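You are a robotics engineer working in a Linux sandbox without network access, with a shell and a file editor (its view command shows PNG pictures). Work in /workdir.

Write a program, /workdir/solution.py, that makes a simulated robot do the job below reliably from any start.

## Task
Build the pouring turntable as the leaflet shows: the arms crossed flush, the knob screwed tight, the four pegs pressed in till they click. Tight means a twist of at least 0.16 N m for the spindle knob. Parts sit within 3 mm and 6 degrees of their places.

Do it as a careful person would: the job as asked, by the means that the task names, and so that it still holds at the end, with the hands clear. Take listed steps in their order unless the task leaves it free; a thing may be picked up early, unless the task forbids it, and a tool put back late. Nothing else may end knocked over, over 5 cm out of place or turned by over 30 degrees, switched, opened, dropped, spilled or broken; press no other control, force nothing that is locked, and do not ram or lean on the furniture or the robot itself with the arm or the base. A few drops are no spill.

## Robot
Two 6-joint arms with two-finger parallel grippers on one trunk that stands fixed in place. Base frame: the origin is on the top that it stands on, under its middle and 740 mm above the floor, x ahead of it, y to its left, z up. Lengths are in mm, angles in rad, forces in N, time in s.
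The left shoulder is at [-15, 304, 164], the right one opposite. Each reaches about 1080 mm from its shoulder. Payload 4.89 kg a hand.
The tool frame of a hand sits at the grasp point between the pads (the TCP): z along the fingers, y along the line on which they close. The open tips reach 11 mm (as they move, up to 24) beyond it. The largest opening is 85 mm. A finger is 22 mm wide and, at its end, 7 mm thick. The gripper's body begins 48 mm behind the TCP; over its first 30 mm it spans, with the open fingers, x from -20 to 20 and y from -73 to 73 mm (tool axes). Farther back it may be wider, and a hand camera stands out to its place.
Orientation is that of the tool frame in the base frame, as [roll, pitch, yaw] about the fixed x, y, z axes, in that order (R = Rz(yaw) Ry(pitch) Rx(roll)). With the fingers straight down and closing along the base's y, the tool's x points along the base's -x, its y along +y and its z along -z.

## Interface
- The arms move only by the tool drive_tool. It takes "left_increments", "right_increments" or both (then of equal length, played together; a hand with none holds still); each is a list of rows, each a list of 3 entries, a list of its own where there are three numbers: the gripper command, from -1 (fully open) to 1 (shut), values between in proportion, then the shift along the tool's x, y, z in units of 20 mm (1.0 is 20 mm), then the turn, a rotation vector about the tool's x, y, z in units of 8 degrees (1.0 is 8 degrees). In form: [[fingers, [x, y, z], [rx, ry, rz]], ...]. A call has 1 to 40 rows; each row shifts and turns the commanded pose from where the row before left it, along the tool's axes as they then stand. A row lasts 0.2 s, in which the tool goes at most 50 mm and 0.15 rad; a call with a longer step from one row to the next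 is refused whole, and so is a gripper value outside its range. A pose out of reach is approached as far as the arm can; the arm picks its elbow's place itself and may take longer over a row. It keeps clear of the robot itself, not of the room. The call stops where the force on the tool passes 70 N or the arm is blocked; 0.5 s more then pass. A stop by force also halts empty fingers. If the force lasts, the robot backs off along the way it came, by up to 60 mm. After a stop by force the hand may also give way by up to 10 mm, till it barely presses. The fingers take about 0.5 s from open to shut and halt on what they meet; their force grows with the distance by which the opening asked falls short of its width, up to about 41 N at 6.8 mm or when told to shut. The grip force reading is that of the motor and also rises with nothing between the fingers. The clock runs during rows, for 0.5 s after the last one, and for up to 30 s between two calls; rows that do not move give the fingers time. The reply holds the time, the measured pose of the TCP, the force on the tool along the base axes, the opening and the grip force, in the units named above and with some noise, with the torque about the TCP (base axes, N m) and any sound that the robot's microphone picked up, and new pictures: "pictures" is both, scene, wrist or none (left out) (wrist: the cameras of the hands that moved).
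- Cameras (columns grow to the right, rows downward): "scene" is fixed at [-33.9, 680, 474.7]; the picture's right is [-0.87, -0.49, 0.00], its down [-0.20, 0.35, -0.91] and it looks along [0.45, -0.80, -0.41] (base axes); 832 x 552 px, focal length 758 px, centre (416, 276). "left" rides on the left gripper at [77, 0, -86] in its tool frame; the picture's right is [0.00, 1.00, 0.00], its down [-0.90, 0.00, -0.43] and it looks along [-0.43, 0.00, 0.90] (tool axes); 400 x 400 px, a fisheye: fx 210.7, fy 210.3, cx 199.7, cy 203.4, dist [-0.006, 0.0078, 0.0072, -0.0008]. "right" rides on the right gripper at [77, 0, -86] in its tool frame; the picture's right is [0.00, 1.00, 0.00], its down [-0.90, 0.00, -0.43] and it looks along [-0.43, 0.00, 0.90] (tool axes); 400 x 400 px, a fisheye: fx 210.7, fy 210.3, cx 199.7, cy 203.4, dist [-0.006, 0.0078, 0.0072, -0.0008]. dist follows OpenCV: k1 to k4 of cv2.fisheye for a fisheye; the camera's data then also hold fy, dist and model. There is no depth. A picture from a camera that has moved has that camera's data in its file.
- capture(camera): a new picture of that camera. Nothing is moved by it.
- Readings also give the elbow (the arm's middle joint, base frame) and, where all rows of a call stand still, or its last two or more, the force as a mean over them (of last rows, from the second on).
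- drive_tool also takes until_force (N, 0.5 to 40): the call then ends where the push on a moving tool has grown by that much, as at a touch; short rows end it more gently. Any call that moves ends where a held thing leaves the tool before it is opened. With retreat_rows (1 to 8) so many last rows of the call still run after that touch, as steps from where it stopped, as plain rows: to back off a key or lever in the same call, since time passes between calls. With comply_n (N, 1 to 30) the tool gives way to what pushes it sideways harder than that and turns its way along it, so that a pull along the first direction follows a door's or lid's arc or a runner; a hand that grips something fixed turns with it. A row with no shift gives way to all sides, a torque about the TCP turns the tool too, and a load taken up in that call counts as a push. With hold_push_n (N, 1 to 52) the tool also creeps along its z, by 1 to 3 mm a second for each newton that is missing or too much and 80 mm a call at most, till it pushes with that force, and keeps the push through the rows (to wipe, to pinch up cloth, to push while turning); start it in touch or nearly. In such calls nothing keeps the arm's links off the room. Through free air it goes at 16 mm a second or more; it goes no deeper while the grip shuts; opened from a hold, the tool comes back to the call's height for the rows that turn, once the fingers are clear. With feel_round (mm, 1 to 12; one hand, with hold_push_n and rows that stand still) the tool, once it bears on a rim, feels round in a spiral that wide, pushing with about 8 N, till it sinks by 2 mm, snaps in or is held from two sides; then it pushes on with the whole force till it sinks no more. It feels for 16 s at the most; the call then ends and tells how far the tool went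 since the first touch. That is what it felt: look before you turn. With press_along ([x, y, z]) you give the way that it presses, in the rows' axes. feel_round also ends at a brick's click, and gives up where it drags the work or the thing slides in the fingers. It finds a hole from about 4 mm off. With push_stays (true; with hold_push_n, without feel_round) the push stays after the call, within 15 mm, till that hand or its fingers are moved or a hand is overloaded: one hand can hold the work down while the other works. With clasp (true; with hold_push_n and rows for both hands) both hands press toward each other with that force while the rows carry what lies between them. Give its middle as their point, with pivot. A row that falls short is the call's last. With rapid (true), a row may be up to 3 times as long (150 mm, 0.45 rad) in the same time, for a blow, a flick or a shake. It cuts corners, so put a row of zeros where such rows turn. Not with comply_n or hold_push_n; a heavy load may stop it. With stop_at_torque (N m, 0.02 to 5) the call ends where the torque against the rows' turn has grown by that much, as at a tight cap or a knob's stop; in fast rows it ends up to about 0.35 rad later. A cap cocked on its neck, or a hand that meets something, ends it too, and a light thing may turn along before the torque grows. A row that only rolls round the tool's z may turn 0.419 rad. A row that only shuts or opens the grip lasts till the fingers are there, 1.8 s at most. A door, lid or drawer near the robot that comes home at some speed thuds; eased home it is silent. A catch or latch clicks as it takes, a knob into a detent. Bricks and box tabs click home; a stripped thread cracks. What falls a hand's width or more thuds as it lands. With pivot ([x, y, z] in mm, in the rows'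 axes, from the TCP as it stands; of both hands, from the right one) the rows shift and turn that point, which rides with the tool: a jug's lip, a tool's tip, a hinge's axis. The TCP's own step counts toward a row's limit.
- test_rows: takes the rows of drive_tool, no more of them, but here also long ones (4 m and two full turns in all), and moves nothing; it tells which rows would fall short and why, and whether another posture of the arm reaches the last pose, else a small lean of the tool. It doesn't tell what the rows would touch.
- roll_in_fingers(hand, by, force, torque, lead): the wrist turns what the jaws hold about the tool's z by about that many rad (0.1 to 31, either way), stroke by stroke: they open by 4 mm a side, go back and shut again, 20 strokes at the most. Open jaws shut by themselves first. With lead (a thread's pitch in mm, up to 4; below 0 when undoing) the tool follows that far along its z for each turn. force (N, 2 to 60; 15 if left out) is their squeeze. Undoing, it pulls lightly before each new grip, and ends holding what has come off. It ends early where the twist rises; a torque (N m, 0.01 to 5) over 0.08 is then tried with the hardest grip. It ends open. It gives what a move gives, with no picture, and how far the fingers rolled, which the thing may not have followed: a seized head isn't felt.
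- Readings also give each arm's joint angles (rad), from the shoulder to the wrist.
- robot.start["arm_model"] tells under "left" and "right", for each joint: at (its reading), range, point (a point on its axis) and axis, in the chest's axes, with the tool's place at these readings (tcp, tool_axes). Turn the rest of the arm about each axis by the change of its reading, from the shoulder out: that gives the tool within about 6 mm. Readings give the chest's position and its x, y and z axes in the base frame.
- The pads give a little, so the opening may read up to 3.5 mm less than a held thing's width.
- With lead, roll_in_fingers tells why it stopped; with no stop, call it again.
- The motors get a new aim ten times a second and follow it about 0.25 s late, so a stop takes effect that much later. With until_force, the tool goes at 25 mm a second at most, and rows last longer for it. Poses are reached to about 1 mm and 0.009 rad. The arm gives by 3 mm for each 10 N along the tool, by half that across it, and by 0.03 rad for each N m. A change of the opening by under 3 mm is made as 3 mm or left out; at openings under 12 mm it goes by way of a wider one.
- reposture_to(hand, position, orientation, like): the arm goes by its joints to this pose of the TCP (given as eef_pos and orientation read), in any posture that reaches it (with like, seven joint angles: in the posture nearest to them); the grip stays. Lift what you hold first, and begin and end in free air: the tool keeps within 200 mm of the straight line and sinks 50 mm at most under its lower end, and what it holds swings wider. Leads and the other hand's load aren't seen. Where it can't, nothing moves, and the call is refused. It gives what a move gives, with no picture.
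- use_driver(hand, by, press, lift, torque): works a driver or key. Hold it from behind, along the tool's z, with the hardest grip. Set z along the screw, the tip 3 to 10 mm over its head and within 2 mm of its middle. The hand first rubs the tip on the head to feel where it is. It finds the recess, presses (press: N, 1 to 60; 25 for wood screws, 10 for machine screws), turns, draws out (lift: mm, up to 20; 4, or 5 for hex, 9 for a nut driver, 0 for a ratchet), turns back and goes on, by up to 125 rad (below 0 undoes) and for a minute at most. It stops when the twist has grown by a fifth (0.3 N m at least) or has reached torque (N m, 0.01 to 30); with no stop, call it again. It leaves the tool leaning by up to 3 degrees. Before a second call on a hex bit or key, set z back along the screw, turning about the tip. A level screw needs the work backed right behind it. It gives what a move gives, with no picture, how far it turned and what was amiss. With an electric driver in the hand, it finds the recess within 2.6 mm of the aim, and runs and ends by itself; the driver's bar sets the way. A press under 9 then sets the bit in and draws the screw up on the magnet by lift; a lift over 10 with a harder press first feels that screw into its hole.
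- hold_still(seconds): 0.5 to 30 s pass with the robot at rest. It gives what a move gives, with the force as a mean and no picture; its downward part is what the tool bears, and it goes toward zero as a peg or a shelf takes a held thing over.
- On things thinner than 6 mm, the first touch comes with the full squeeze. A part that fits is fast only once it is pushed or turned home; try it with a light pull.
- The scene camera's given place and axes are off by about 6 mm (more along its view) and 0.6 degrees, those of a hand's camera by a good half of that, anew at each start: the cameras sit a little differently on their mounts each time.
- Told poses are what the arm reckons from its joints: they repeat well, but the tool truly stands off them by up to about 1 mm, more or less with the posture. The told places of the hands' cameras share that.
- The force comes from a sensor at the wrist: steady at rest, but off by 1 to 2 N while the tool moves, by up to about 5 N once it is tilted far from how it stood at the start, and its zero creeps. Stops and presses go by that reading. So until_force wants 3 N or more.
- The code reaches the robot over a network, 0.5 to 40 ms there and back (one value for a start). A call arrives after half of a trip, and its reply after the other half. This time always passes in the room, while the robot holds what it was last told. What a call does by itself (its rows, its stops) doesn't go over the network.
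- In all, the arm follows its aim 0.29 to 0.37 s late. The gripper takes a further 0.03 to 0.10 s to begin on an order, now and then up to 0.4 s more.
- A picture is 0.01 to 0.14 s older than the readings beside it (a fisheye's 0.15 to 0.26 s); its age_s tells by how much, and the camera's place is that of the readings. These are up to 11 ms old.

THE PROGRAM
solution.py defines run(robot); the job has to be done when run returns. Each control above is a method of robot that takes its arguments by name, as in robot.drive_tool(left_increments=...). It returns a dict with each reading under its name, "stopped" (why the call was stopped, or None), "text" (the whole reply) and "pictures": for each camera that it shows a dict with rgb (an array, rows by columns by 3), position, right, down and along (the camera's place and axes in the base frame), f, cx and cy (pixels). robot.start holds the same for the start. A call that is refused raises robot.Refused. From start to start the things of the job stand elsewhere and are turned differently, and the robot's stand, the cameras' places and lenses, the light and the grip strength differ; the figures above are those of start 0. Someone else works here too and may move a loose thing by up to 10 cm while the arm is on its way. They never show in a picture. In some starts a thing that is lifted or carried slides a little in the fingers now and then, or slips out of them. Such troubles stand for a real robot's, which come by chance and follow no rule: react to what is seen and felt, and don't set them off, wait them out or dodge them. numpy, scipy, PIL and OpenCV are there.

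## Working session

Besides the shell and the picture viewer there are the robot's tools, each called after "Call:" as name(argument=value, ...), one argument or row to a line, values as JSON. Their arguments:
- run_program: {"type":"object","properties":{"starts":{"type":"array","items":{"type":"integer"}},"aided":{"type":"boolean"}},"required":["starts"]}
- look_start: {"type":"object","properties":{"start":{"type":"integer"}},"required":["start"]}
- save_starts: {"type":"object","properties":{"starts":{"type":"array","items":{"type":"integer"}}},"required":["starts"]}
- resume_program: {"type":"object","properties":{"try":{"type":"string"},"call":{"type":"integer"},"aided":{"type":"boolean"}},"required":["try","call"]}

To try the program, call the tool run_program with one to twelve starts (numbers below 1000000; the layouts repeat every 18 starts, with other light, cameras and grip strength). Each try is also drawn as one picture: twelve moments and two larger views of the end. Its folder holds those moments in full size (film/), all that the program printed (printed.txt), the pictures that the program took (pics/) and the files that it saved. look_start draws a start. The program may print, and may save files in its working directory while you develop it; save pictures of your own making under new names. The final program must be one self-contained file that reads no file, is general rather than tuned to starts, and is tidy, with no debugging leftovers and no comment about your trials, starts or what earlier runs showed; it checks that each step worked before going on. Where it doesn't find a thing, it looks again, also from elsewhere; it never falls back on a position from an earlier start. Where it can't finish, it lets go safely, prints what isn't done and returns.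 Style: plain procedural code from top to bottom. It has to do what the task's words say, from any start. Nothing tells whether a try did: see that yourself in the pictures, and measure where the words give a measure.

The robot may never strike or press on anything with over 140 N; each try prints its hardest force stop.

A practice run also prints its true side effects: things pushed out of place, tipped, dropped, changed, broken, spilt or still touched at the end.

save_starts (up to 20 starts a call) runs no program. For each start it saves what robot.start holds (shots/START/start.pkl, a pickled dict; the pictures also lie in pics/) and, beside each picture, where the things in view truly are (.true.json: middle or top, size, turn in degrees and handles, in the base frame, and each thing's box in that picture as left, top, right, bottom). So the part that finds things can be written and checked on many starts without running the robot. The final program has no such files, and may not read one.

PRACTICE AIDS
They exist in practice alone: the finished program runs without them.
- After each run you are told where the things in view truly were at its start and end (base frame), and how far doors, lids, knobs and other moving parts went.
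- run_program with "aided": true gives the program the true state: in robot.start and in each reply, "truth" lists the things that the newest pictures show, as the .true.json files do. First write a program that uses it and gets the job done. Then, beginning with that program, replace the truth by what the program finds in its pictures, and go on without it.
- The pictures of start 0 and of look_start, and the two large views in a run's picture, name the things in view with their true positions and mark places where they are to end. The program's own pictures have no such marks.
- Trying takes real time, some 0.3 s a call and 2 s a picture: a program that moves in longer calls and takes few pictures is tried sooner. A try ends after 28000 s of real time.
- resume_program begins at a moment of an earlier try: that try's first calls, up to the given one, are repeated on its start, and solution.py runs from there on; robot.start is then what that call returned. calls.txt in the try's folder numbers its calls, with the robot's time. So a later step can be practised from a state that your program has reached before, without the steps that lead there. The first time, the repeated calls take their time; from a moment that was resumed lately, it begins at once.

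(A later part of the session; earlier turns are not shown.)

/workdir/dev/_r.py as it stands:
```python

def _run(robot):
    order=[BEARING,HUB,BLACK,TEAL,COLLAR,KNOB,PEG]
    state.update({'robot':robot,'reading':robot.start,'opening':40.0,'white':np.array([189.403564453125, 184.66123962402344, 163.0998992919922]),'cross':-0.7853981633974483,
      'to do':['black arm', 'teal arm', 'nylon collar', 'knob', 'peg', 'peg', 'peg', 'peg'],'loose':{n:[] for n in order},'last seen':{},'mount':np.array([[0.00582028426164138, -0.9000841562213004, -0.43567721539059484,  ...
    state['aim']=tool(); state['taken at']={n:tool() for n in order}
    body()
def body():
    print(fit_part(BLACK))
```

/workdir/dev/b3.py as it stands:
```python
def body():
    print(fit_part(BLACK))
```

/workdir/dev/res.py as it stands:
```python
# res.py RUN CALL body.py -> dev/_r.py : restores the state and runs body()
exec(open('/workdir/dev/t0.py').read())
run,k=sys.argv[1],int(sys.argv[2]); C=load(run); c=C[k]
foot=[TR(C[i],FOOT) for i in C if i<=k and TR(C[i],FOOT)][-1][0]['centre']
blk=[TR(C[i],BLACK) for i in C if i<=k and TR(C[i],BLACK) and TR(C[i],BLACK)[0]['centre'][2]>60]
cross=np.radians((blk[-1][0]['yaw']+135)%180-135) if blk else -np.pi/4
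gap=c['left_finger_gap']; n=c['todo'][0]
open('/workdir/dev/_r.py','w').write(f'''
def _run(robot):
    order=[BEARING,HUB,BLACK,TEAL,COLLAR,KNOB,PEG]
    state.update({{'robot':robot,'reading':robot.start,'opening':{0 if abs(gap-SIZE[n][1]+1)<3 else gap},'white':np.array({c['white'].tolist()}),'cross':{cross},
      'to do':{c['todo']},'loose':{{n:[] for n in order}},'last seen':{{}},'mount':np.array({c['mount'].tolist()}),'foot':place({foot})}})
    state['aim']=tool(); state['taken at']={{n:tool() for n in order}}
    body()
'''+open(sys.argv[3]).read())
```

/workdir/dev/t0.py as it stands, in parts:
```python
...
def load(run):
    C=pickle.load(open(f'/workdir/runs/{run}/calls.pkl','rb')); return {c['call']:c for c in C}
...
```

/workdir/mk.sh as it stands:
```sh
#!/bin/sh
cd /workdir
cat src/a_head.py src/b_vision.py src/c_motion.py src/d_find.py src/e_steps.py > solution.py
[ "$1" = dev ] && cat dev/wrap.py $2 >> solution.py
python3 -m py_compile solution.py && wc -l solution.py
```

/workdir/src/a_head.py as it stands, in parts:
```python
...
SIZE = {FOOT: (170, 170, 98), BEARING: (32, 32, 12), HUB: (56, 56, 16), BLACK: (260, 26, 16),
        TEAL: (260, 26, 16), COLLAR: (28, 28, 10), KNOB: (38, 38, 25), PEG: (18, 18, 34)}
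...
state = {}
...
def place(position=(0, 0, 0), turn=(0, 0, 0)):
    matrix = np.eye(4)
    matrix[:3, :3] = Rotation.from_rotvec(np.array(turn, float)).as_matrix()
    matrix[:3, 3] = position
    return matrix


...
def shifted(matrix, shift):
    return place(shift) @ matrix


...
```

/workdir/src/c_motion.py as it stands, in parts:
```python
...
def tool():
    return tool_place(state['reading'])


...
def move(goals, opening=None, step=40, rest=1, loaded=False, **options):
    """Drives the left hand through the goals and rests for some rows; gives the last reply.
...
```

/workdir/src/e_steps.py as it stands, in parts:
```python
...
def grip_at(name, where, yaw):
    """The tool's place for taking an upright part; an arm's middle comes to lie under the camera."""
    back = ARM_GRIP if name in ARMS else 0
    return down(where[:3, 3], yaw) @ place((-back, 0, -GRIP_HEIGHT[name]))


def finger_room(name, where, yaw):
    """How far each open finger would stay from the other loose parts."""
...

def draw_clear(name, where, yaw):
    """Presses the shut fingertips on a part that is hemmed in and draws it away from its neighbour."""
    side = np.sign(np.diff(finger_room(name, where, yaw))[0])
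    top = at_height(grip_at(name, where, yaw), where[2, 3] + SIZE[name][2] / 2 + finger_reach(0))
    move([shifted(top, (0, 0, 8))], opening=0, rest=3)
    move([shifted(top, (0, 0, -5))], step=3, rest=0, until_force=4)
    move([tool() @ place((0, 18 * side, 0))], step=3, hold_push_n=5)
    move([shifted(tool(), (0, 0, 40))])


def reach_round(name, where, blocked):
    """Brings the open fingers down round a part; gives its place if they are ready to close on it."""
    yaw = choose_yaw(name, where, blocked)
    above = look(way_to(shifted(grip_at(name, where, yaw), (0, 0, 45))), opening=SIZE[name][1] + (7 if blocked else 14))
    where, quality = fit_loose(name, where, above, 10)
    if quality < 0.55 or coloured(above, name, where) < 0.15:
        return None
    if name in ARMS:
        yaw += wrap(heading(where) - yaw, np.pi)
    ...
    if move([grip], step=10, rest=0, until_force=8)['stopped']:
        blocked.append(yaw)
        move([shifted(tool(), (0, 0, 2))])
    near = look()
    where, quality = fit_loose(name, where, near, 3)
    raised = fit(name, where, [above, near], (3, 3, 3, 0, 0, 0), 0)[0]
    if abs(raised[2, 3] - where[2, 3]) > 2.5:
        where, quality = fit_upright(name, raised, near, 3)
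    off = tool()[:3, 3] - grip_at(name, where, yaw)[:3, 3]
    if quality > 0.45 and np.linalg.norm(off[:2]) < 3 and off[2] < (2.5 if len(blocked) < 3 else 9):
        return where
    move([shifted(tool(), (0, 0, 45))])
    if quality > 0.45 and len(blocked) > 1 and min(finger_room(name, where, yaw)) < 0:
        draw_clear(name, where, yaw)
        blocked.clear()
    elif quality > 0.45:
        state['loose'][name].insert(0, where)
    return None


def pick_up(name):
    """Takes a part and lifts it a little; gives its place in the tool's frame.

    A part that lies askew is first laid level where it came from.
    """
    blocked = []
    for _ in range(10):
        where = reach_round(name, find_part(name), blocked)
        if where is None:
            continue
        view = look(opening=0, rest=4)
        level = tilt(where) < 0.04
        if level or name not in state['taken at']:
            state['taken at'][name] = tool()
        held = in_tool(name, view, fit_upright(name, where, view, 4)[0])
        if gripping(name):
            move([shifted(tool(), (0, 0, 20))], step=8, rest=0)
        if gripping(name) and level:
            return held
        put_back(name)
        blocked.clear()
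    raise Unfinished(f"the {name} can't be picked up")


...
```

Call:
resume_program(
  try="023_start49",
  call=133,
  aided=true,
)

```text
start 49: the program ran to its end; ended at 425 s after 95 calls; force stops 0; side effects: none; picture: runs/024_start49/film.png
truly, at the start (base frame, mm): spindle foot middle [316.0, -13.0, 49.0], turned -147.0 degrees; ball bearing middle [218.0, -252.0, 10.0], turned 103.0 degrees; hub disc middle [246.0, -348.0, 12.0], turned 103.0 degrees; nylon collar middle [291.0, -235.0, 9.0], turned 103.0 degrees; black arm middle [324.0, 306.0, 12.0], turned 170.0 degrees; teal arm middle [311.0, 237.0, 12.0], turned 170.0 degrees; spindle knob middle [324.0, -330.0, 17.0], turned 103.0 degrees; canvas peg middle [359.0, -198.0, 24.0], turned 103.0 degrees; canvas peg middle [370.0, -247.0, 24.0], turned 103.0 degrees; canvas peg middle [382.0, -295.0, 24.0], turned 103.0 degrees; canvas peg middle [394.0, -344.0, 24.0], turned 103.0 degrees; turntable leaflet middle [598.0, 8.0, 133.0], turned -89.0 degrees; turntable parts tray middle [303.0, -288.0, 9.0], turned -77.0 degrees; turntable arms tray middle [317.0, 271.0, 6.0], turned -100.0 degrees
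truly, at the end (base frame, mm): spindle foot middle [316.0, -13.0, 49.0], turned -147.0 degrees; ball bearing middle [316.0, -13.0, 40.0], turned 113.0 degrees; hub disc middle [316.0, -13.0, 54.0], turned 68.0 degrees; black arm middle [324.0, 279.0, 12.0], turned 166.0 degrees; teal arm middle [311.0, 237.0, 12.0], turned 169.0 degrees; spindle knob middle [324.0, -330.0, 17.0], turned 103.0 degrees; canvas peg middle [382.0, -295.0, 24.0], turned 103.0 degrees; canvas peg middle [394.0, -344.0, 24.0], turned 103.0 degrees; turntable arms tray middle [318.0, 272.0, 6.0], turned -100.0 degrees; yellow t-shirt middle [265.0, 605.0, 22.0], its own corners (two of the hem, then the upper outer ends) [[315.0, 629.0, 3.0], [261.0, 599.0, 2.0], [232.0, 667.0, 1.0], [309.0, 490.0, 1.0]], the middle of its top edge [219.0, 570.0, 2.0], 22% lying open; turntable leaflet middle [598.0, 8.0, 133.0], turned -89.0 degrees
aceback (most recent call last):
  File "solution.py", line 1091, in run
    try: _run(p)
         ~~~~^^^
  File "solution.py", line 1101, in _run
    body()
    ~~~~^^
  File "solution.py", line 1103, in body
    print(fit_part(BLACK))
          ~~~~~~~~^^^^^^^
  File "solution.py", line 1044, in g
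    try: r=f(*a,**k)
           ~^^^^^^^^
  File "solution.py", line 999, in fit_part
    return screw_on_knob() if name == KNOB else thread_on(name)
                                                ~~~~~~~~~^^^^^^
  File "solution.py", line 1044, in g
    try: r=f(*a,**k)
           ~^^^^^^^^
  File "solution.py", line 864, in thread_on
    held = pick_up(name)
  File "solution.py", line 1044, in g
    try: r=f(*a,**k)
           ~^^^^^^^^
  File "solution.py", line 760, in pick_up
    raise Unfinished(f"the {name} can't be picked up")
<run_path>.Unfinished: the black arm can't be picked up

left ['black arm', 'teal arm', 'nylon collar', 'knob', 'peg', 'peg', 'peg', 'peg'] clock 425.2 calls 95 pics 25
```

```bash
cd /workdir && cut -c1-260 runs/024_start49/log.txt | grep -v -E "test_rows|-> \[\]|fit |find_part" | sed -n 18,60p
```

```text
      >> reach_round [black arm, <322.7,278.0,12.0 h-13.5 t0.0>, [-0.23]]
        == choose_yaw [black arm, <322.7,278.0,12.0 h-13.5 t0.0>, [-0.23]] -> -0.24
        #10 drive [3, 'wrist'] t293 [353.8, 270.4, 74.8] y-13.8 F[-0.6, 0.1, 0.0] gap33.1 stops so far: 1
             truth black arm [323.0, 278.0, 12.0] yaw 166.0 tilt 0 in tool [31.5  0.3 62.9]
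        #11 drive [1] t294 [354.1, 270.2, 65.8] y-13.3 F[-0.3, -0.1, 0.6] gap33.1 stops so far: 1
        #12 drive [4, 8] t296 [354.4, 270.9, 37.0] y-13.3 F[-0.2, 0.1, 1.7] gap33.1 stops so far: 1 stopped in row 4 
        #13 drive [2] t298 [354.2, 270.7, 39.1] y-13.3 F[-0.7, 0.1, -0.5] gap33.1 stops so far: 1
        #14 drive [2, 'wrist'] t299 [354.2, 270.7, 39.1] y-13.3 F[-0.6, 0.2, -0.4] gap33.1 stops so far: 1
             truth black arm [323.0, 278.0, 12.0] yaw 166.0 tilt 0 in tool [32.1  0.1 27. ]
        #15 drive [3] t300 [354.3, 270.5, 84.0] y-13.3 F[-0.5, 0.4, -0.7] gap33.1 stops so far: 1
        >> draw_clear [black arm, <322.8,277.9,12.0 h-13.5 t0.0>, -0.23]
          #16 drive [4] t301 [354.1, 271.1, 52.2] y-13.8 F[-0.6, 0.7, 0.6] gap0.0 stops so far: 1
          #17 drive [5, 4] t303 [353.8, 271.1, 44.0] y-13.3 F[-0.4, -0.3, 0.6] gap0.0 stops so far: 1 stopped in row 5 
          #18 drive [8, 5] t305 [358.8, 288.3, 44.3] y-13.4 F[-1.7, -0.5, 6.7] gap0.0 stops so far: 1
          #19 drive [2] t306 [358.2, 288.3, 83.0] y-13.4 F[-0.4, 0.0, -0.5] gap0.0 stops so far: 1
        << draw_clear  -> None
      << reach_round  -> None
        #20 drive [7, 'wrist'] t308 [319.6, 269.8, 199.6] y-0.1 F[0.1, -0.1, -0.5] gap85.3 stops so far: 1
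        == spot_parts [view, black arm, 4] -> [<322.9,277.8,12.0 h-13.5 t0.0>]
        == spot_parts [view, teal arm, 4] -> [<310.9,236.5,12.0 h-10.2 t0.0>]
      >> reach_round [black arm, <322.9,277.8,12.0 h-13.5 t0.0>, []]
        == choose_yaw [black arm, <322.9,277.8,12.0 h-13.5 t0.0>, []] -> -0.24
        #22 drive [7, 'wrist'] t315 [354.3, 270.7, 75.3] y-13.2 F[-0.2, 1.2, 0.4] gap40.3 stops so far: 1
             truth black arm [323.0, 278.0, 12.0] yaw 166.0 tilt 0 in tool [32.5  0.1 63.1]
        #23 drive [1] t316 [353.6, 271.1, 65.3] y-13.7 F[-0.6, -0.1, 0.9] gap40.3 stops so far: 1
        #24 drive [4, 8] t318 [355.0, 270.8, 36.6] y-13.8 F[-0.3, 0.5, 1.6] gap40.3 stops so far: 1 stopped in row 4 
        #25 drive [2] t319 [354.7, 270.7, 38.8] y-13.7 F[-0.5, 0.0, -0.6] gap40.3 stops so far: 1
        #26 drive [2, 'wrist'] t320 [354.7, 270.7, 38.8] y-13.7 F[-0.5, 0.3, -0.9] gap40.3 stops so far: 1
             truth black arm [323.0, 278.0, 12.0] yaw 166.0 tilt 0 in tool [32.4 -0.4 26.9]
        #27 drive [3] t322 [354.4, 270.8, 83.6] y-13.7 F[-0.5, 0.2, -0.6] gap40.3 stops so far: 1
      << reach_round  -> None
      >> reach_round [black arm, <323.1,278.3,12.0 h-13.5 t0.0>, [-0.24]]
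        == choose_yaw [black arm, <323.1,278.3,12.0 h-13.5 t0.0>, [-0.24]] -> -0.24
        #29 drive [3, 'wrist'] t323 [354.4, 271.0, 74.8] y-13.2 F[-0.3, 0.1, 0.0] gap33.1 stops so far: 1
             truth black arm [323.0, 278.0, 12.0] yaw 166.0 tilt 0 in tool [32.  -0.3 62.9]
        #30 drive [1] t324 [353.9, 270.9, 65.0] y-13.7 F[-0.3, 0.0, 0.5] gap33.1 stops so far: 1
        #31 drive [4, 8] t326 [354.5, 270.9, 37.3] y-13.7 F[-1.1, 0.4, 1.8] gap33.1 stops so far: 1 stopped in row 4 
        #32 drive [2] t327 [354.2, 270.8, 39.2] y-13.6 F[-0.8, 0.0, 0.2] gap33.1 stops so far: 1
        #33 drive [2, 'wrist'] t328 [354.2, 270.8, 39.2] y-13.6 F[-0.9, 0.0, 0.0] gap33.1 stops so far: 1
             truth black arm [323.0, 278.0, 12.0] yaw 166.0 tilt 0 in tool [32.1 -0.4 27.1]
        #34 drive [3] t330 [354.0, 270.9, 83.7] y-13.6 F[-0.6, 0.1, -0.9] gap33.1 stops so far: 1
        >> draw_clear [black arm, <323.0,278.4,12.0 h-13.6 t0.0>, -0.24]
          #35 drive [4] t331 [354.4, 270.9, 52.4] y-13.6 F[-0.5, -0.3, 0.0] gap0.0 stops so far: 1
```

```bash
cd /workdir && python3 - <<'E'
p='src/e_steps.py'; s=open(p).read()
a=s.index('def draw_clear'); b=s.index('def reach_round')
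s=s[:a]+'''def draw_clear(name, room):
    """Nips the top edge of a part that is hemmed in and draws it toward the finger that has more room."""
    move([], opening=0, rest=3)
    move([tool() @ place((0, 15 * np.sign(room[1] - room[0]), 0))], step=4, until_force=10)
    move([], opening=SIZE[name][1] + 10, rest=3)


'''+s[b:]
a=s.index("    off = tool()[:3, 3] - grip_at(name, where, yaw)[:3, 3]"); b=s.index('def pick_up')
s=s[:a]+'''    off = tool()[:3, 3] - grip_at(name, where, yaw)[:3, 3]
    centred, room = quality > 0.45 and np.linalg.norm(off[:2]) < 3, finger_room(name, where, yaw)
    if centred and off[2] < (2.5 if len(blocked) < 4 else 10):
        return where
    if centred and len(blocked) == 2 and min(room) < 0:
        draw_clear(name, room)
    elif quality > 0.45:
        state['loose'][name].insert(0, where)
    move([shifted(tool(), (0, 0, 45))])
    return None


'''+s[b:]
open(p,'w').write(s)
E
python3 dev/res.py 023_start49 133 dev/b3.py && ./mk.sh dev dev/_r.py
```

```text
1100 solution.py
```

Call:
resume_program(
  try="023_start49",
  call=133,
  aided=true,
)

```text
start 49: the program ran to its end; ended at 338 s after 35 calls; force stops 0; side effects: none; picture: runs/025_start49/film.png
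truly, at the start (base frame, mm): spindle foot middle [316.0, -13.0, 49.0], turned -147.0 degrees; ball bearing middle [218.0, -252.0, 10.0], turned 103.0 degrees; hub disc middle [246.0, -348.0, 12.0], turned 103.0 degrees; nylon collar middle [291.0, -235.0, 9.0], turned 103.0 degrees; black arm middle [324.0, 306.0, 12.0], turned 170.0 degrees; teal arm middle [311.0, 237.0, 12.0], turned 170.0 degrees; spindle knob middle [324.0, -330.0, 17.0], turned 103.0 degrees; canvas peg middle [359.0, -198.0, 24.0], turned 103.0 degrees; canvas peg middle [370.0, -247.0, 24.0], turned 103.0 degrees; canvas peg middle [382.0, -295.0, 24.0], turned 103.0 degrees; canvas peg middle [394.0, -344.0, 24.0], turned 103.0 degrees; turntable leaflet middle [598.0, 8.0, 133.0], turned -89.0 degrees; turntable parts tray middle [303.0, -288.0, 9.0], turned -77.0 degrees; turntable arms tray middle [317.0, 271.0, 6.0], turned -100.0 degrees
truly, at the end (base frame, mm): spindle foot middle [316.0, -13.0, 49.0], turned -147.0 degrees; hub disc middle [316.0, -13.0, 54.0], turned 68.0 degrees; nylon collar middle [291.0, -235.0, 9.0], turned 103.0 degrees; black arm middle [316.0, -13.0, 70.0], turned 135.0 degrees; teal arm middle [311.0, 237.0, 12.0], turned 170.0 degrees; spindle knob middle [324.0, -330.0, 17.0], turned 103.0 degrees; canvas peg middle [382.0, -295.0, 24.0], turned 103.0 degrees; canvas peg middle [394.0, -344.0, 24.0], turned 103.0 degrees; turntable leaflet middle [598.0, 8.0, 133.0], turned -89.0 degrees; turntable parts tray middle [303.0, -288.0, 9.0], turned -77.0 degrees; turntable arms tray middle [317.0, 271.0, 6.0], turned -100.0 degrees
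True
left ['black arm', 'teal arm', 'nylon collar', 'knob', 'peg', 'peg', 'peg', 'peg'] clock 338.1 calls 35 pics 13
```

```bash
cd /workdir && ./mk.sh dev
```

```text
1091 solution.py
```

Call:
run_program(
  starts=[56,57,58,59,60,61,62,63,64,65,66,67],
  aided=true,
)

```text
start 56: the program ran to its end; ended at 582 s after 235 calls; force stops 0; side effects: none; picture: runs/026_start56/film.png
truly, at the start (base frame, mm): spindle foot middle [303.0, 29.0, 49.0], turned -121.0 degrees; ball bearing middle [203.0, -259.0, 10.0], turned 106.0 degrees; hub disc middle [235.0, -353.0, 12.0], turned 106.0 degrees; nylon collar middle [276.0, -238.0, 9.0], turned 106.0 degrees; black arm middle [328.0, 343.0, 12.0], turned -176.0 degrees; teal arm middle [333.0, 274.0, 12.0], turned -176.0 degrees; spindle knob middle [312.0, -332.0, 17.0], turned 106.0 degrees; canvas peg middle [342.0, -199.0, 24.0], turned 106.0 degrees; canvas peg middle [356.0, -247.0, 24.0], turned 106.0 degrees; canvas peg middle [369.0, -295.0, 24.0], turned 106.0 degrees; canvas peg middle [383.0, -343.0, 24.0], turned 106.0 degrees; turntable leaflet middle [571.0, -21.0, 133.0], turned -88.0 degrees; turntable parts tray middle [290.0, -291.0, 9.0], turned -74.0 degrees; turntable arms tray middle [331.0, 309.0, 6.0], turned -86.0 degrees
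truly, at the end (base frame, mm): spindle foot middle [303.0, 29.0, 49.0], turned -121.0 degrees; hub disc middle [303.0, 29.0, 54.0], turned 117.0 degrees; black arm middle [304.0, 29.0, 70.0], turned 135.0 degrees; teal arm middle [303.0, 29.0, 70.0], turned -135.0 degrees; spindle knob middle [303.0, 29.0, 101.0], turned 127.0 degrees; canvas peg middle [383.0, -51.0, 85.0], turned 151.0 degrees; canvas peg middle [223.0, -51.0, 84.0], turned 61.0 degrees; canvas peg middle [224.0, 109.0, 85.0], turned -54.0 degrees; canvas peg middle [383.0, 108.0, 85.0], turned -120.0 degrees; turntable leaflet middle [571.0, -21.0, 133.0], turned -88.0 degrees; turntable parts tray middle [291.0, -291.0, 9.0], turned -74.0 degrees; turntable arms tray middle [331.0, 309.0, 6.0], turned -86.0 degrees
left [] clock 581.7 calls 235 pics 72

start 57: the program ran to its end; ended at 395 s after 113 calls; force stops 0; side effects: none; picture: runs/026_start57/film.png
truly, at the start (base frame, mm): spindle foot middle [334.0, 1.0, 49.0], turned 102.0 degrees; ball bearing middle [219.0, -233.0, 10.0], turned 98.0 degrees; hub disc middle [238.0, -332.0, 12.0], turned 98.0 degrees; nylon collar middle [293.0, -223.0, 9.0], turned 98.0 degrees; black arm middle [314.0, 307.0, 12.0], turned -179.0 degrees; teal arm middle [315.0, 237.0, 12.0], turned -179.0 degrees; spindle knob middle [317.0, -320.0, 17.0], turned 98.0 degrees; canvas peg middle [364.0, -192.0, 24.0], turned 98.0 degrees; canvas peg middle [372.0, -241.0, 24.0], turned 98.0 degrees; canvas peg middle [379.0, -291.0, 24.0], turned 98.0 degrees; canvas peg middle [386.0, -340.0, 24.0], turned 98.0 degrees; turntable leaflet middle [580.0, 52.0, 133.0], turned -89.0 degrees; turntable parts tray middle [301.0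, -277.0, 9.0], turned -82.0 degrees; dial tray middle [517.0, 35.0, 665.0], turned -90.0 degrees; clock movement middle [404.0, 35.0, 671.0], turned -90.0 degrees; hour marker middle [457.0, -157.0, 650.0], turned 90.0 degrees
truly, at the end (base frame, mm): spindle foot middle [333.0, 2.0, 49.0], turned 102.0 degrees; hub disc middle [333.0, 2.0, 54.0], turned 113.0 degrees; nylon collar middle [333.0, 2.0, 83.0], turned 99.0 degrees; black arm middle [333.0, 1.0, 70.0], turned 135.0 degrees; teal arm middle [333.0, 2.0, 70.0], turned -135.0 degrees; spindle knob middle [333.0, 2.0, 101.0], turned 154.0 degrees; canvas peg middle [364.0, -192.0, 24.0], turned 98.0 degrees; canvas peg middle [372.0, -241.0, 24.0], turned 98.0 degrees; canvas peg middle [379.0, -291.0, 24.0], turned 98.0 degrees; canvas peg middle [386.0, -340.0, 24.0], turned 98.0 degrees; turntable leaflet middle [580.0, 52.0, 133.0], turned -89.0 degrees; turntable parts tray middle [301.0, -277.0, 9.0], turned -82.0 degrees; turntable arms tray middle [314.0, 272.0, 6.0], turned -89.0 degrees; clock movement middle [404.0, 35.0, 671.0], turned -90.0 degrees; hour marker middle [407.0, -157.0, 650.0], turned 90.0 degrees
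Not finished: the knob doesn't screw down tight. Still to fit: knob, peg, peg, peg, peg.
left ['knob', 'peg', 'peg', 'peg', 'peg'] clock 395.2 calls 113 pics 52

start 58: the program ran to its end; ended at 574 s after 234 calls; force stops 0; side effects: none; picture: runs/026_start58/film.png
truly, at the start (base frame, mm): spindle foot middle [230.0, 65.0, 49.0], turned -74.0 degrees; ball bearing middle [211.0, -194.0, 10.0], turned 94.0 degrees; hub disc middle [224.0, -293.0, 12.0], turned 94.0 degrees; nylon collar middle [286.0, -188.0, 9.0], turned 94.0 degrees; black arm middle [313.0, 349.0, 12.0], turned -168.0 degrees; teal arm middle [328.0, 280.0, 12.0], turned -168.0 degrees; spindle knob middle [304.0, -287.0, 17.0], turned 94.0 degrees; canvas peg middle [359.0, -162.0, 24.0], turned 94.0 degrees; canvas peg middle [363.0, -212.0, 24.0], turned 94.0 degrees; canvas peg middle [367.0, -262.0, 24.0], turned 94.0 degrees; canvas peg middle [371.0, -312.0, 24.0], turned 94.0 degrees; turntable leaflet middle [560.0, -45.0, 133.0], turned -87.0 degrees; turntable parts tray middle [290.0, -243.0, 9.0], turned -86.0 degrees; turntable arms tray middle [320.0, 315.0, 6.0], turned -78.0 degrees
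truly, at the end (base frame, mm): spindle foot middle [229.0, 66.0, 49.0], turned -74.0 degrees; hub disc middle [230.0, 66.0, 54.0], turned 122.0 degrees; black arm middle [230.0, 66.0, 70.0], turned 135.0 degrees; teal arm middle [229.0, 66.0, 70.0], turned -135.0 degrees; spindle knob middle [229.0, 66.0, 101.0], turned 147.0 degrees; canvas peg middle [150.0, 145.0, 84.0], turned -65.0 degrees; canvas peg middle [309.0, 146.0, 84.0], turned -128.0 degrees; canvas peg middle [310.0, -13.0, 84.0], turned 140.0 degrees; canvas peg middle [150.0, -14.0, 84.0], turned 50.0 degrees; turntable leaflet middle [560.0, -45.0, 133.0], turned -87.0 degrees; turntable parts tray middle [290.0, -243.0, 9.0], turned -86.0 degrees; turntable arms tray middle [320.0, 315.0, 6.0], turned -78.0 degrees
left [] clock 574.2 calls 234 pics 72

start 59: the program ran to its end; ended at 551 s after 223 calls; force stops 0; side effects: none; picture: runs/026_start59/film.png
truly, at the start (base frame, mm): spindle foot middle [264.0, 54.0, 49.0], turned 91.0 degrees; ball bearing middle [212.0, -247.0, 10.0], turned 104.0 degrees; hub disc middle [241.0, -342.0, 12.0], turned 104.0 degrees; nylon collar middle [284.0, -228.0, 9.0], turned 104.0 degrees; black arm middle [333.0, 338.0, 12.0], turned 174.0 degrees; teal arm middle [325.0, 268.0, 12.0], turned 174.0 degrees; spindle knob middle [319.0, -323.0, 17.0], turned 104.0 degrees; canvas peg middle [352.0, -190.0, 24.0], turned 104.0 degrees; canvas peg middle [365.0, -239.0, 24.0], turned 104.0 degrees; canvas peg middle [377.0, -287.0, 24.0], turned 104.0 degrees; canvas peg middle [389.0, -336.0, 24.0], turned 104.0 degrees; turntable leaflet middle [591.0, -31.0, 133.0], turned -88.0 degrees; turntable parts tray middle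 [298.0, -281.0, 9.0], turned -76.0 degrees; turntable arms tray middle [329.0, 303.0, 6.0], turned -96.0 degrees
truly, at the end (base frame, mm): spindle foot middle [264.0, 55.0, 49.0], turned 91.0 degrees; hub disc middle [264.0, 55.0, 54.0], turned 120.0 degrees; black arm middle [264.0, 54.0, 70.0], turned 137.0 degrees; teal arm middle [264.0, 54.0, 70.0], turned -133.0 degrees; spindle knob middle [264.0, 55.0, 101.0], turned 159.0 degrees; canvas peg middle [346.0, -23.0, 85.0], turned 151.0 degrees; canvas peg middle [182.0, 131.0, 85.0], turned -55.0 degrees; canvas peg middle [186.0, -28.0, 84.0], turned 61.0 degrees; turntable leaflet middle [591.0, -31.0, 133.0], turned -88.0 degrees; turntable parts tray middle [298.0, -282.0, 9.0], turned -76.0 degrees; turntable arms tray middle [329.0, 303.0, 6.0], turned -96.0 degrees
left [] clock 550.5 calls 223 pics 67

start 60: the program ran to its end; ended at 583 s after 225 calls; force stops 0; side effects: none; picture: runs/026_start60/film.png
truly, at the start (base frame, mm): spindle foot middle [284.0, 13.0, 49.0], turned -23.0 degrees; ball bearing middle [231.0, -241.0, 10.0], turned 103.0 degrees; hub disc middle [259.0, -337.0, 12.0], turned 103.0 degrees; nylon collar middle [304.0, -224.0, 9.0], turned 103.0 degrees; black arm middle [274.0, 274.0, 12.0], turned -178.0 degrees; teal arm middle [277.0, 205.0, 12.0], turned -178.0 degrees; spindle knob middle [336.0, -319.0, 17.0], turned 103.0 degrees; canvas peg middle [373.0, -188.0, 24.0], turned 103.0 degrees; canvas peg middle [384.0, -237.0, 24.0], turned 103.0 degrees; canvas peg middle [395.0, -285.0, 24.0], turned 103.0 degrees; canvas peg middle [407.0, -334.0, 24.0], turned 103.0 degrees; turntable leaflet middle [586.0, 46.0, 133.0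], turned -90.0 degrees; turntable parts tray middle [317.0, -278.0, 9.0], turned -77.0 degrees; turntable arms tray middle [275.0, 239.0, 6.0], turned -88.0 degrees
truly, at the end (base frame, mm): spindle foot middle [284.0, 14.0, 49.0], turned -23.0 degrees; ball bearing middle [284.0, 14.0, 40.0], turned 112.0 degrees; hub disc middle [284.0, 14.0, 54.0], turned 116.0 degrees; nylon collar middle [284.0, 14.0, 83.0], turned 115.0 degrees; black arm middle [284.0, 14.0, 70.0], turned 138.0 degrees; teal arm middle [284.0, 14.0, 70.0], turned -132.0 degrees; spindle knob middle [284.0, 14.0, 101.0], turned 2.0 degrees; canvas peg middle [367.0, -62.0, 84.0], turned 150.0 degrees; canvas peg middle [201.0, 90.0, 85.0], turned -54.0 degrees; canvas peg middle [360.0, 97.0, 85.0], turned -120.0 degrees; canvas peg middle [208.0, -70.0, 84.0], turned 61.0 degrees; turntable leaflet middle [586.0, 46.0, 133.0], turned -90.0 degrees; turntable arms tray middle [275.0, 239.0, 6.0], turned -88.0 degrees; turntable parts tray middle [317.0, -278.0, 9.0], turned -77.0 degrees
left [] clock 583.0 calls 225 pics 70

start 61: the program ran to its end; ended at 567 s after 223 calls; force stops 0; side effects: none; picture: runs/026_start61/film.png
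truly, at the start (base frame, mm): spindle foot middle [242.0, 58.0, 49.0], turned -122.0 degrees; ball bearing middle [228.0, -211.0, 10.0], turned 91.0 degrees; hub disc middle [235.0, -311.0, 12.0], turned 91.0 degrees; nylon collar middle [303.0, -210.0, 9.0], turned 91.0 degrees; black arm middle [319.0, 328.0, 12.0], turned -177.0 degrees; teal arm middle [323.0, 258.0, 12.0], turned -177.0 degrees; spindle knob middle [315.0, -310.0, 17.0], turned 91.0 degrees; canvas peg middle [378.0, -188.0, 24.0], turned 91.0 degrees; canvas peg middle [379.0, -238.0, 24.0], turned 91.0 degrees; canvas peg middle [380.0, -288.0, 24.0], turned 91.0 degrees; canvas peg middle [380.0, -338.0, 24.0], turned 91.0 degrees; turntable leaflet middle [594.0, 21.0, 133.0], turned -90.0 degrees; turntable arms tray middle [321.0, 293.0, 6.0], turned -87.0 degrees; turntable parts tray middle [304.0, -265.0, 9.0], turned -89.0 degrees
truly, at the end (base frame, mm): spindle foot middle [242.0, 58.0, 49.0], turned -122.0 degrees; hub disc middle [242.0, 59.0, 54.0], turned 113.0 degrees; black arm middle [242.0, 59.0, 70.0], turned 137.0 degrees; teal arm middle [242.0, 58.0, 70.0], turned -133.0 degrees; spindle knob middle [242.0, 58.0, 101.0], turned 146.0 degrees; canvas peg middle [165.0, -24.0, 84.0], turned 48.0 degrees; canvas peg middle [160.0, 135.0, 84.0], turned -67.0 degrees; canvas peg middle [319.0, 140.0, 84.0], turned -132.0 degrees; canvas peg middle [324.0, -18.0, 84.0], turned 139.0 degrees; turntable leaflet middle [594.0, 21.0, 133.0], turned -90.0 degrees; turntable parts tray middle [304.0, -265.0, 9.0], turned -89.0 degrees; turntable arms tray middle [321.0, 293.0, 6.0], turned -87.0 degrees
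left [] clock 566.8 calls 223 pics 67

start 62: the program ran to its end; ended at 566 s after 217 calls; force stops 0; side effects: none; picture: runs/026_start62/film.png
truly, at the start (base frame, mm): spindle foot middle [239.0, 12.0, 49.0], turned 144.0 degrees; ball bearing middle [200.0, -208.0, 10.0], turned 95.0 degrees; hub disc middle [214.0, -307.0, 12.0], turned 95.0 degrees; nylon collar middle [274.0, -201.0, 9.0], turned 95.0 degrees; black arm middle [327.0, 368.0, 12.0], turned 177.0 degrees; teal arm middle [323.0, 298.0, 12.0], turned 177.0 degrees; spindle knob middle [294.0, -300.0, 17.0], turned 95.0 degrees; canvas peg middle [347.0, -174.0, 24.0], turned 95.0 degrees; canvas peg middle [352.0, -224.0, 24.0], turned 95.0 degrees; canvas peg middle [357.0, -274.0, 24.0], turned 95.0 degrees; canvas peg middle [361.0, -324.0, 24.0], turned 95.0 degrees; turntable leaflet middle [542.0, -7.0, 133.0], turned -92.0 degrees; turntable parts tray middle [280.0, -256.0, 9.0], turned -85.0 degrees
truly, at the end (base frame, mm): spindle foot middle [238.0, 12.0, 49.0], turned 144.0 degrees; ball bearing middle [238.0, 13.0, 40.0], turned 96.0 degrees; hub disc middle [239.0, 13.0, 54.0], turned 125.0 degrees; nylon collar middle [238.0, 12.0, 83.0], turned 95.0 degrees; black arm middle [239.0, 12.0, 70.0], turned 136.0 degrees; teal arm middle [238.0, 12.0, 70.0], turned -134.0 degrees; spindle knob middle [238.0, 12.0, 101.0], turned 151.0 degrees; canvas peg middle [160.0, -68.0, 84.0], turned 52.0 degrees; canvas peg middle [319.0, -66.0, 84.0], turned 142.0 degrees; canvas peg middle [158.0, 91.0, 85.0], turned -64.0 degrees; canvas peg middle [317.0, 93.0, 85.0], turned -128.0 degrees; turntable leaflet middle [542.0, -7.0, 133.0], turned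 -92.0 degrees; turntable parts tray middle [280.0, -256.0, 9.0], turned -85.0 degrees; turntable arms tray middle [325.0, 333.0, 6.0], turned -93.0 degrees
left [] clock 566.3 calls 217 pics 66

start 63: the program ran to its end; ended at 554 s after 220 calls; force stops 0; side effects: none; picture: runs/026_start63/film.png
truly, at the start (base frame, mm): spindle foot middle [273.0, 5.0, 49.0], turned -160.0 degrees; ball bearing middle [211.0, -197.0, 10.0], turned 90.0 degrees; hub disc middle [216.0, -297.0, 12.0], turned 90.0 degrees; nylon collar middle [286.0, -197.0, 9.0], turned 90.0 degrees; black arm middle [273.0, 270.0, 12.0], turned -178.0 degrees; teal arm middle [276.0, 200.0, 12.0], turned -178.0 degrees; spindle knob middle [296.0, -297.0, 17.0], turned 90.0 degrees; canvas peg middle [361.0, -177.0, 24.0], turned 90.0 degrees; canvas peg middle [361.0, -227.0, 24.0], turned 90.0 degrees; canvas peg middle [361.0, -277.0, 24.0], turned 90.0 degrees; canvas peg middle [361.0, -327.0, 24.0], turned 90.0 degrees; turntable leaflet middle [576.0, 40.0, 133.0], turned -95.0 degrees; turntable parts tray middle [286.0, -252.0, 9.0], turned -90.0 degrees; turntable arms tray middle [275.0, 235.0, 6.0], turned -88.0 degrees
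truly, at the end (base frame, mm): spindle foot middle [272.0, 5.0, 49.0], turned -160.0 degrees; ball bearing middle [272.0, 6.0, 40.0], turned 90.0 degrees; hub disc middle [273.0, 6.0, 54.0], turned 119.0 degrees; nylon collar middle [272.0, 5.0, 83.0], turned 95.0 degrees; black arm middle [273.0, 5.0, 70.0], turned 137.0 degrees; teal arm middle [272.0, 5.0, 70.0], turned -133.0 degrees; spindle knob middle [272.0, 5.0, 101.0], turned 127.0 degrees; canvas peg middle [355.0, -71.0, 84.0], turned 137.0 degrees; canvas peg middle [195.0, -77.0, 84.0], turned 35.0 degrees; canvas peg middle [349.0, 87.0, 84.0], turned -118.0 degrees; canvas peg middle [191.0, 82.0, 84.0], turned -58.0 degrees; turntable leaflet middle [576.0, 40.0, 133.0], turned -95.0 degrees; turntable arms tray middle [275.0, 235.0, 6.0], turned -88.0 degrees; turntable parts tray middle [286.0, -252.0, 9.0], turned -90.0 degrees
left [] clock 554.2 calls 220 pics 64

start 64: the program ran to its end; ended at 590 s after 250 calls; force stops 0; side effects: none; picture: runs/026_start64/film.png
truly, at the start (base frame, mm): spindle foot middle [366.0, 14.0, 49.0], turned -153.0 degrees; ball bearing middle [191.0, -215.0, 10.0], turned 98.0 degrees; hub disc middle [210.0, -314.0, 12.0], turned 98.0 degrees; nylon collar middle [265.0, -205.0, 9.0], turned 98.0 degrees; black arm middle [327.0, 323.0, 12.0], turned -179.0 degrees; teal arm middle [328.0, 253.0, 12.0], turned -179.0 degrees; spindle knob middle [290.0, -302.0, 17.0], turned 98.0 degrees; canvas peg middle [336.0, -174.0, 24.0], turned 98.0 degrees; canvas peg middle [344.0, -223.0, 24.0], turned 98.0 degrees; canvas peg middle [351.0, -273.0, 24.0], turned 98.0 degrees; canvas peg middle [358.0, -322.0, 24.0], turned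 98.0 degrees; turntable leaflet middle [599.0, 15.0, 133.0], turned -90.0 degrees; turntable arms tray middle [327.0, 288.0, 6.0], turned -89.0 degrees; dial tray middle [517.0, 35.0, 665.0], turned -90.0 degrees; turntable parts tray middle [273.0, -259.0, 9.0], turned -82.0 degrees
truly, at the end (base frame, mm): spindle foot middle [366.0, 14.0, 49.0], turned -152.0 degrees; hub disc middle [366.0, 14.0, 54.0], turned 110.0 degrees; black arm middle [366.0, 14.0, 70.0], turned 137.0 degrees; teal arm middle [366.0, 14.0, 70.0], turned -133.0 degrees; spindle knob middle [366.0, 14.0, 101.0], turned 154.0 degrees; canvas peg middle [289.0, -68.0, 84.0], turned 56.0 degrees; canvas peg middle [284.0, 91.0, 84.0], turned -60.0 degrees; canvas peg middle [449.0, -62.0, 84.0], turned 146.0 degrees; turntable leaflet middle [599.0, 15.0, 133.0], turned -90.0 degrees; turntable parts tray middle [273.0, -259.0, 9.0], turned -82.0 degrees; turntable arms tray middle [327.0, 288.0, 6.0], turned -89.0 degrees; clock movement middle [404.0, 35.0, 671.0], turned -90.0 degrees
left [] clock 589.6 calls 250 pics 73

start 65: the program ran to its end; ended at 564 s after 237 calls; force stops 0; side effects: none; picture: runs/026_start65/film.png
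truly, at the start (base frame, mm): spindle foot middle [285.0, -21.0, 49.0], turned -1.0 degrees; ball bearing middle [196.0, -235.0, 10.0], turned 95.0 degrees; hub disc middle [209.0, -334.0, 12.0], turned 95.0 degrees; nylon collar middle [270.0, -228.0, 9.0], turned 95.0 degrees; black arm middle [327.0, 320.0, 12.0], turned 172.0 degrees; teal arm middle [317.0, 251.0, 12.0], turned 172.0 degrees; spindle knob middle [289.0, -327.0, 17.0], turned 95.0 degrees; canvas peg middle [343.0, -202.0, 24.0], turned 95.0 degrees; canvas peg middle [348.0, -252.0, 24.0], turned 95.0 degrees; canvas peg middle [352.0, -302.0, 24.0], turned 95.0 degrees; canvas peg middle [356.0, -352.0, 24.0], turned 95.0 degrees; turntable leaflet middle [599.0, 15.0, 133.0], turned -90.0 degrees; turntable parts tray middle [275.0, -283.0, 9.0], turned -85.0 degrees; turntable arms tray middle [322.0, 286.0, 6.0], turned -98.0 degrees
truly, at the end (base frame, mm): spindle foot middle [284.0, -20.0, 49.0], turned -1.0 degrees; ball bearing middle [284.0, -19.0, 40.0], turned 94.0 degrees; hub disc middle [284.0, -19.0, 54.0], turned 123.0 degrees; nylon collar middle [284.0, -20.0, 83.0], turned 94.0 degrees; black arm middle [284.0, -20.0, 70.0], turned 135.0 degrees; teal arm middle [284.0, -20.0, 70.0], turned -134.0 degrees; spindle knob middle [284.0, -20.0, 101.0], turned 150.0 degrees; canvas peg middle [365.0, -99.0, 85.0], turned 140.0 degrees; canvas peg middle [205.0, 59.0, 84.0], turned -65.0 degrees; canvas peg middle [363.0, 60.0, 84.0], turned -130.0 degrees; canvas peg middle [206.0, -100.0, 84.0], turned 51.0 degrees; turntable leaflet middle [599.0, 15.0, 133.0], turned -90.0 degrees; turntable parts tray middle [275.0, -283.0, 9.0], turned -85.0 degrees; turntable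 arms tray middle [322.0, 286.0, 6.0], turned -98.0 degrees
left [] clock 564.3 calls 237 pics 74

start 66: the program ran to its end; ended at 588 s after 241 calls; force stops 0; side effects: none; picture: runs/026_start66/film.png
truly, at the start (base frame, mm): spindle foot middle [295.0, -68.0, 49.0], turned -17.0 degrees; ball bearing middle [197.0, -250.0, 10.0], turned 90.0 degrees; hub disc middle [202.0, -350.0, 12.0], turned 90.0 degrees; nylon collar middle [272.0, -250.0, 9.0], turned 90.0 degrees; black arm middle [313.0, 288.0, 12.0], turned 170.0 degrees; teal arm middle [302.0, 219.0, 12.0], turned 170.0 degrees; spindle knob middle [282.0, -350.0, 17.0], turned 90.0 degrees; canvas peg middle [346.0, -229.0, 24.0], turned 90.0 degrees; canvas peg middle [347.0, -279.0, 24.0], turned 90.0 degrees; canvas peg middle [347.0, -329.0, 24.0], turned 90.0 degrees; canvas peg middle [347.0, -379.0, 24.0], turned 90.0 degrees; turntable leaflet middle [585.0, -95.0, 133.0], turned -94.0 degrees; turntable parts tray middle [272.0, -305.0, 9.0], turned -90.0 degrees; turntable arms tray middle [307.0, 253.0, 6.0], turned -100.0 degrees
truly, at the end (base frame, mm): spindle foot middle [295.0, -67.0, 49.0], turned -17.0 degrees; hub disc middle [295.0, -67.0, 54.0], turned 120.0 degrees; black arm middle [296.0, -67.0, 70.0], turned 137.0 degrees; teal arm middle [295.0, -67.0, 70.0], turned -133.0 degrees; spindle knob middle [295.0, -67.0, 101.0], turned 146.0 degrees; canvas peg middle [214.0, 10.0, 85.0], turned -69.0 degrees; canvas peg middle [378.0, -144.0, 84.0], turned 137.0 degrees; canvas peg middle [219.0, -150.0, 84.0], turned 55.0 degrees; turntable leaflet middle [585.0, -95.0, 133.0], turned -94.0 degrees; turntable arms tray middle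 [307.0, 253.0, 6.0], turned -100.0 degrees; turntable parts tray middle [272.0, -305.0, 9.0], turned -90.0 degrees
left [] clock 588.2 calls 241 pics 70

start 67: the program ran to its end; ended at 572 s after 223 calls; force stops 0; side effects: none; picture: runs/026_start67/film.png
truly, at the start (base frame, mm): spindle foot middle [316.0, -13.0, 49.0], turned -147.0 degrees; ball bearing middle [218.0, -252.0, 10.0], turned 103.0 degrees; hub disc middle [246.0, -348.0, 12.0], turned 103.0 degrees; nylon collar middle [291.0, -235.0, 9.0], turned 103.0 degrees; black arm middle [324.0, 306.0, 12.0], turned 170.0 degrees; teal arm middle [311.0, 237.0, 12.0], turned 170.0 degrees; spindle knob middle [324.0, -330.0, 17.0], turned 103.0 degrees; canvas peg middle [359.0, -198.0, 24.0], turned 103.0 degrees; canvas peg middle [370.0, -247.0, 24.0], turned 103.0 degrees; canvas peg middle [382.0, -295.0, 24.0], turned 103.0 degrees; canvas peg middle [394.0, -344.0, 24.0], turned 103.0 degrees; turntable leaflet middle [598.0, 8.0, 133.0], turned -89.0 degrees; turntable parts tray middle [303.0, -288.0, 9.0], turned -77.0 degrees; turntable arms tray middle [317.0, 271.0, 6.0], turned -100.0 degrees
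truly, at the end (base frame, mm): spindle foot middle [315.0, -12.0, 49.0], turned -147.0 degrees; hub disc middle [316.0, -12.0, 54.0], turned 116.0 degrees; black arm middle [316.0, -12.0, 70.0], turned 136.0 degrees; teal arm middle [315.0, -12.0, 70.0], turned -133.0 degrees; spindle knob middle [315.0, -12.0, 101.0], turned 158.0 degrees; canvas peg middle [238.0, -94.0, 84.0], turned 59.0 degrees; canvas peg middle [234.0, 66.0, 84.0], turned -55.0 degrees; canvas peg middle [393.0, 70.0, 84.0], turned -121.0 degrees; canvas peg middle [397.0, -89.0, 84.0], turned 150.0 degrees; turntable leaflet middle [598.0, 8.0, 133.0], turned -89.0 degrees; turntable arms tray middle [317.0, 271.0, 6.0], turned -100.0 degrees; turntable parts tray middle [303.0, -288.0, 9.0], turned -77.0 degrees
left [] clock 572.2 calls 223 pics 66
```

```bash
cd /workdir && cut -c1-330 runs/026_start57/log.txt | grep -v -E "test_rows|-> \[\]|find_part" | awk '/hover_over_spindle \[knob/{p=1} p' | head -50; python3 dev/ev.py 026 | cut -c1-130; python3 - <<'E'
import pickle
C=pickle.load(open('/workdir/runs/026_start57/calls.pkl','rb'))
for c in C:
    if c['kind']=='roll_in_fingers': print(c['call'],c['text'].split('chest axes')[1][60:])
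E
```

```text
    >> hover_over_spindle [knob, <0.7,0.1,22.2 h180.0 t179.9>, -0.79]
      #102 drive [15, 'wrist'] t212 [333.2, 0.8, 158.4] y-45.0 F[0.4, -0.4, 0.4] gap37.2
           truth knob [333.0, 0.0, 136.0] yaw 143.0 tilt 0 in tool [-0.4 -0.7 22.4]
           fit see_held knob [<333.0,1.1,135.8 h-39.0 t0.3>, 0.69] col 1.00
           fit see_held knob [<332.9,1.3,136.2 h-40.6 t0.2>, 0.69] col 1.00
      == see_held [knob, view, <0.7,0.1,22.2 h180.0 t179.9>] -> [<0.6,0.1,22.2 h-180.0 t179.9>, True]
      == see_foot [view] -> True
      #103 drive [3, 'wrist'] t214 [334.2, 1.1, 138.5] y-45.0 F[-0.1, -0.2, 0.3] gap37.2
           truth knob [334.0, 0.0, 116.0] yaw 143.0 tilt 1 in tool [-0.6 -0.8 22.5]
           fit see_held knob [<334.0,1.2,115.5 h-38.0 t0.5>, 0.73] col 1.00
           fit see_held knob [<333.7,1.5,116.3 h-37.1 t0.3>, 0.71] col 1.00
      == see_held [knob, view, <0.6,0.1,22.2 h-180.0 t179.9>] -> [<0.6,0.1,22.2 h-180.0 t179.9>, True]
      #104 drive [2] t215 [333.8, 2.1, 134.6] y-45.0 F[-0.3, -0.3, -0.1] gap37.2
    << hover_over_spindle  -> <0.6,0.1,22.2 h-180.0 t179.9>
    #105 drive [7, 4] t216 [333.9, 2.1, 131.2] y-45.0 F[0.1, -0.3, 1.1] gap37.2 stopped in row 4 
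    #106 roll_ ['left', 12, 1.25, 0.22] t260 [333.9, 1.8, 128.6] y168.2 F[0.1, -0.2, 0.4] gap54.8 fingers rolled: 12.008 strokes: 5
    #107 roll_ ['left', 12, 1.25, 0.22] t312 [333.4, 1.8, 126.3] y-159.1 F[-0.1, -0.4, 0.3] gap54.8 fingers rolled: 12.008 strokes: 5
    #108 roll_ ['left', 12, 1.25, 0.22] t364 [333.4, 2.3, 125.0] y-125.9 F[0.1, 0.2, 0.3] gap54.8 fingers rolled: 12.008 strokes: 5
    #109 roll_ ['left', 12, 1.25, 0.22] t389 [333.2, 2.2, 125.7] y-47.4 F[0.2, 0.0, 0.4] gap54.8 fingers rolled: 1.361 strokes: 3 stopped: the twist at the wrist rose to the torque asked for
    #110 drive [3] t390 [333.2, 2.2, 125.7] y-47.4 F[0.1, 0.1, 0.3] gap51.6
    #111 drive [2] t391 [333.3, 2.2, 150.4] y-47.4 F[0.7, -0.2, 0.1] gap51.6
      #112 drive [3, 'wrist'] t393 [333.7, 1.6, 149.5] y-45.3 F[0.5, -0.2, 0.5] gap51.6
           truth knob [333.0, 2.0, 101.0] yaw 154.0 tilt 0 in tool [ 0.8 -0.  48.5]
      == see_foot [view] -> True
         fit shows_seated knob [<333.0,2.9,103.1 h-25.1 t0.0>, 0.59] col 1.00
    == shows_seated [knob, -0.79] -> False
#113 drive [8] t395 [329.6, -0.1, 240.3] y0.1 F[0.5, 0.0, 0.1] gap51.6
mount [ 77.11   2.24 -93.62]
===== 026_start56
26 slide ball bearing [-0.1 -1.2 19.6] -> [ 0.5 -0.9 20. ] tilt 0 5 tooltilt 1 gap 29.6
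31 slide ball bearing [-0.4 -0.8 19.3] -> [ 0.1 -1.1 19.4] tilt 5 3 tooltilt 2 gap 29.6
===== 026_start57
===== 026_start58
89 moved nylon collar [ 286. -188.    9.] -> [ 224. -215.    9.] since 86 doing nylon collar
===== 026_start59
76 slide teal arm [31.   0.2 17.7] -> [31.3 -0.2 17.4] tilt 0 2 tooltilt 2 gap 26.1
===== 026_start60
===== 026_start61
65 moved teal arm [323. 258.  12.] -> [313. 324.  12.] since 61 doing teal arm
===== 026_start62
===== 026_start63
65 slide teal arm [31.8 -0.9 18.1] -> [32.8 -0.2 22.1] tilt 0 3 tooltilt 0 gap 26.0
66 slide teal arm [32.8 -0.2 22.1] -> [32.4 -0.9 21.6] tilt 3 0 tooltilt 3 gap 26.0
===== 026_start64
29 slide ball bearing [-0.2  0.2 19.5] -> [ 0.  -0.  18.1] tilt 0 2 tooltilt 0 gap 30.0
32 slide ball bearing [ 0.  -0.  18.1] -> [-0.1 -0.3 18.8] tilt 2 0 tooltilt 0 gap 29.6
75 slide teal arm [30.7  0.  18.6] -> [32.1 -0.5 20.2] tilt 0 1 tooltilt 0 gap 26.0
132 slide peg [-0.8  0.4 23.6] -> [ 1.3 -0.2 25.8] tilt 0 0 tooltilt 1 gap 17.6
===== 026_start65
88 moved nylon collar [ 270. -228.    9.] -> [ 182. -253.    9.] since 85 doing nylon collar
===== 026_start66
105 slide knob [-0.   0.8 22.3] -> [-0.6  0.6 26.4] tilt 1 1 tooltilt 0 gap 36.7
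===== 026_start67
106 s rolled: 12.008
strokes: 5
107 s rolled: 12.008
strokes: 5
108 s rolled: 12.008
strokes: 5
109 s rolled: 1.361
strokes: 3
stopped: the twist at the wrist rose to the torque asked for
```

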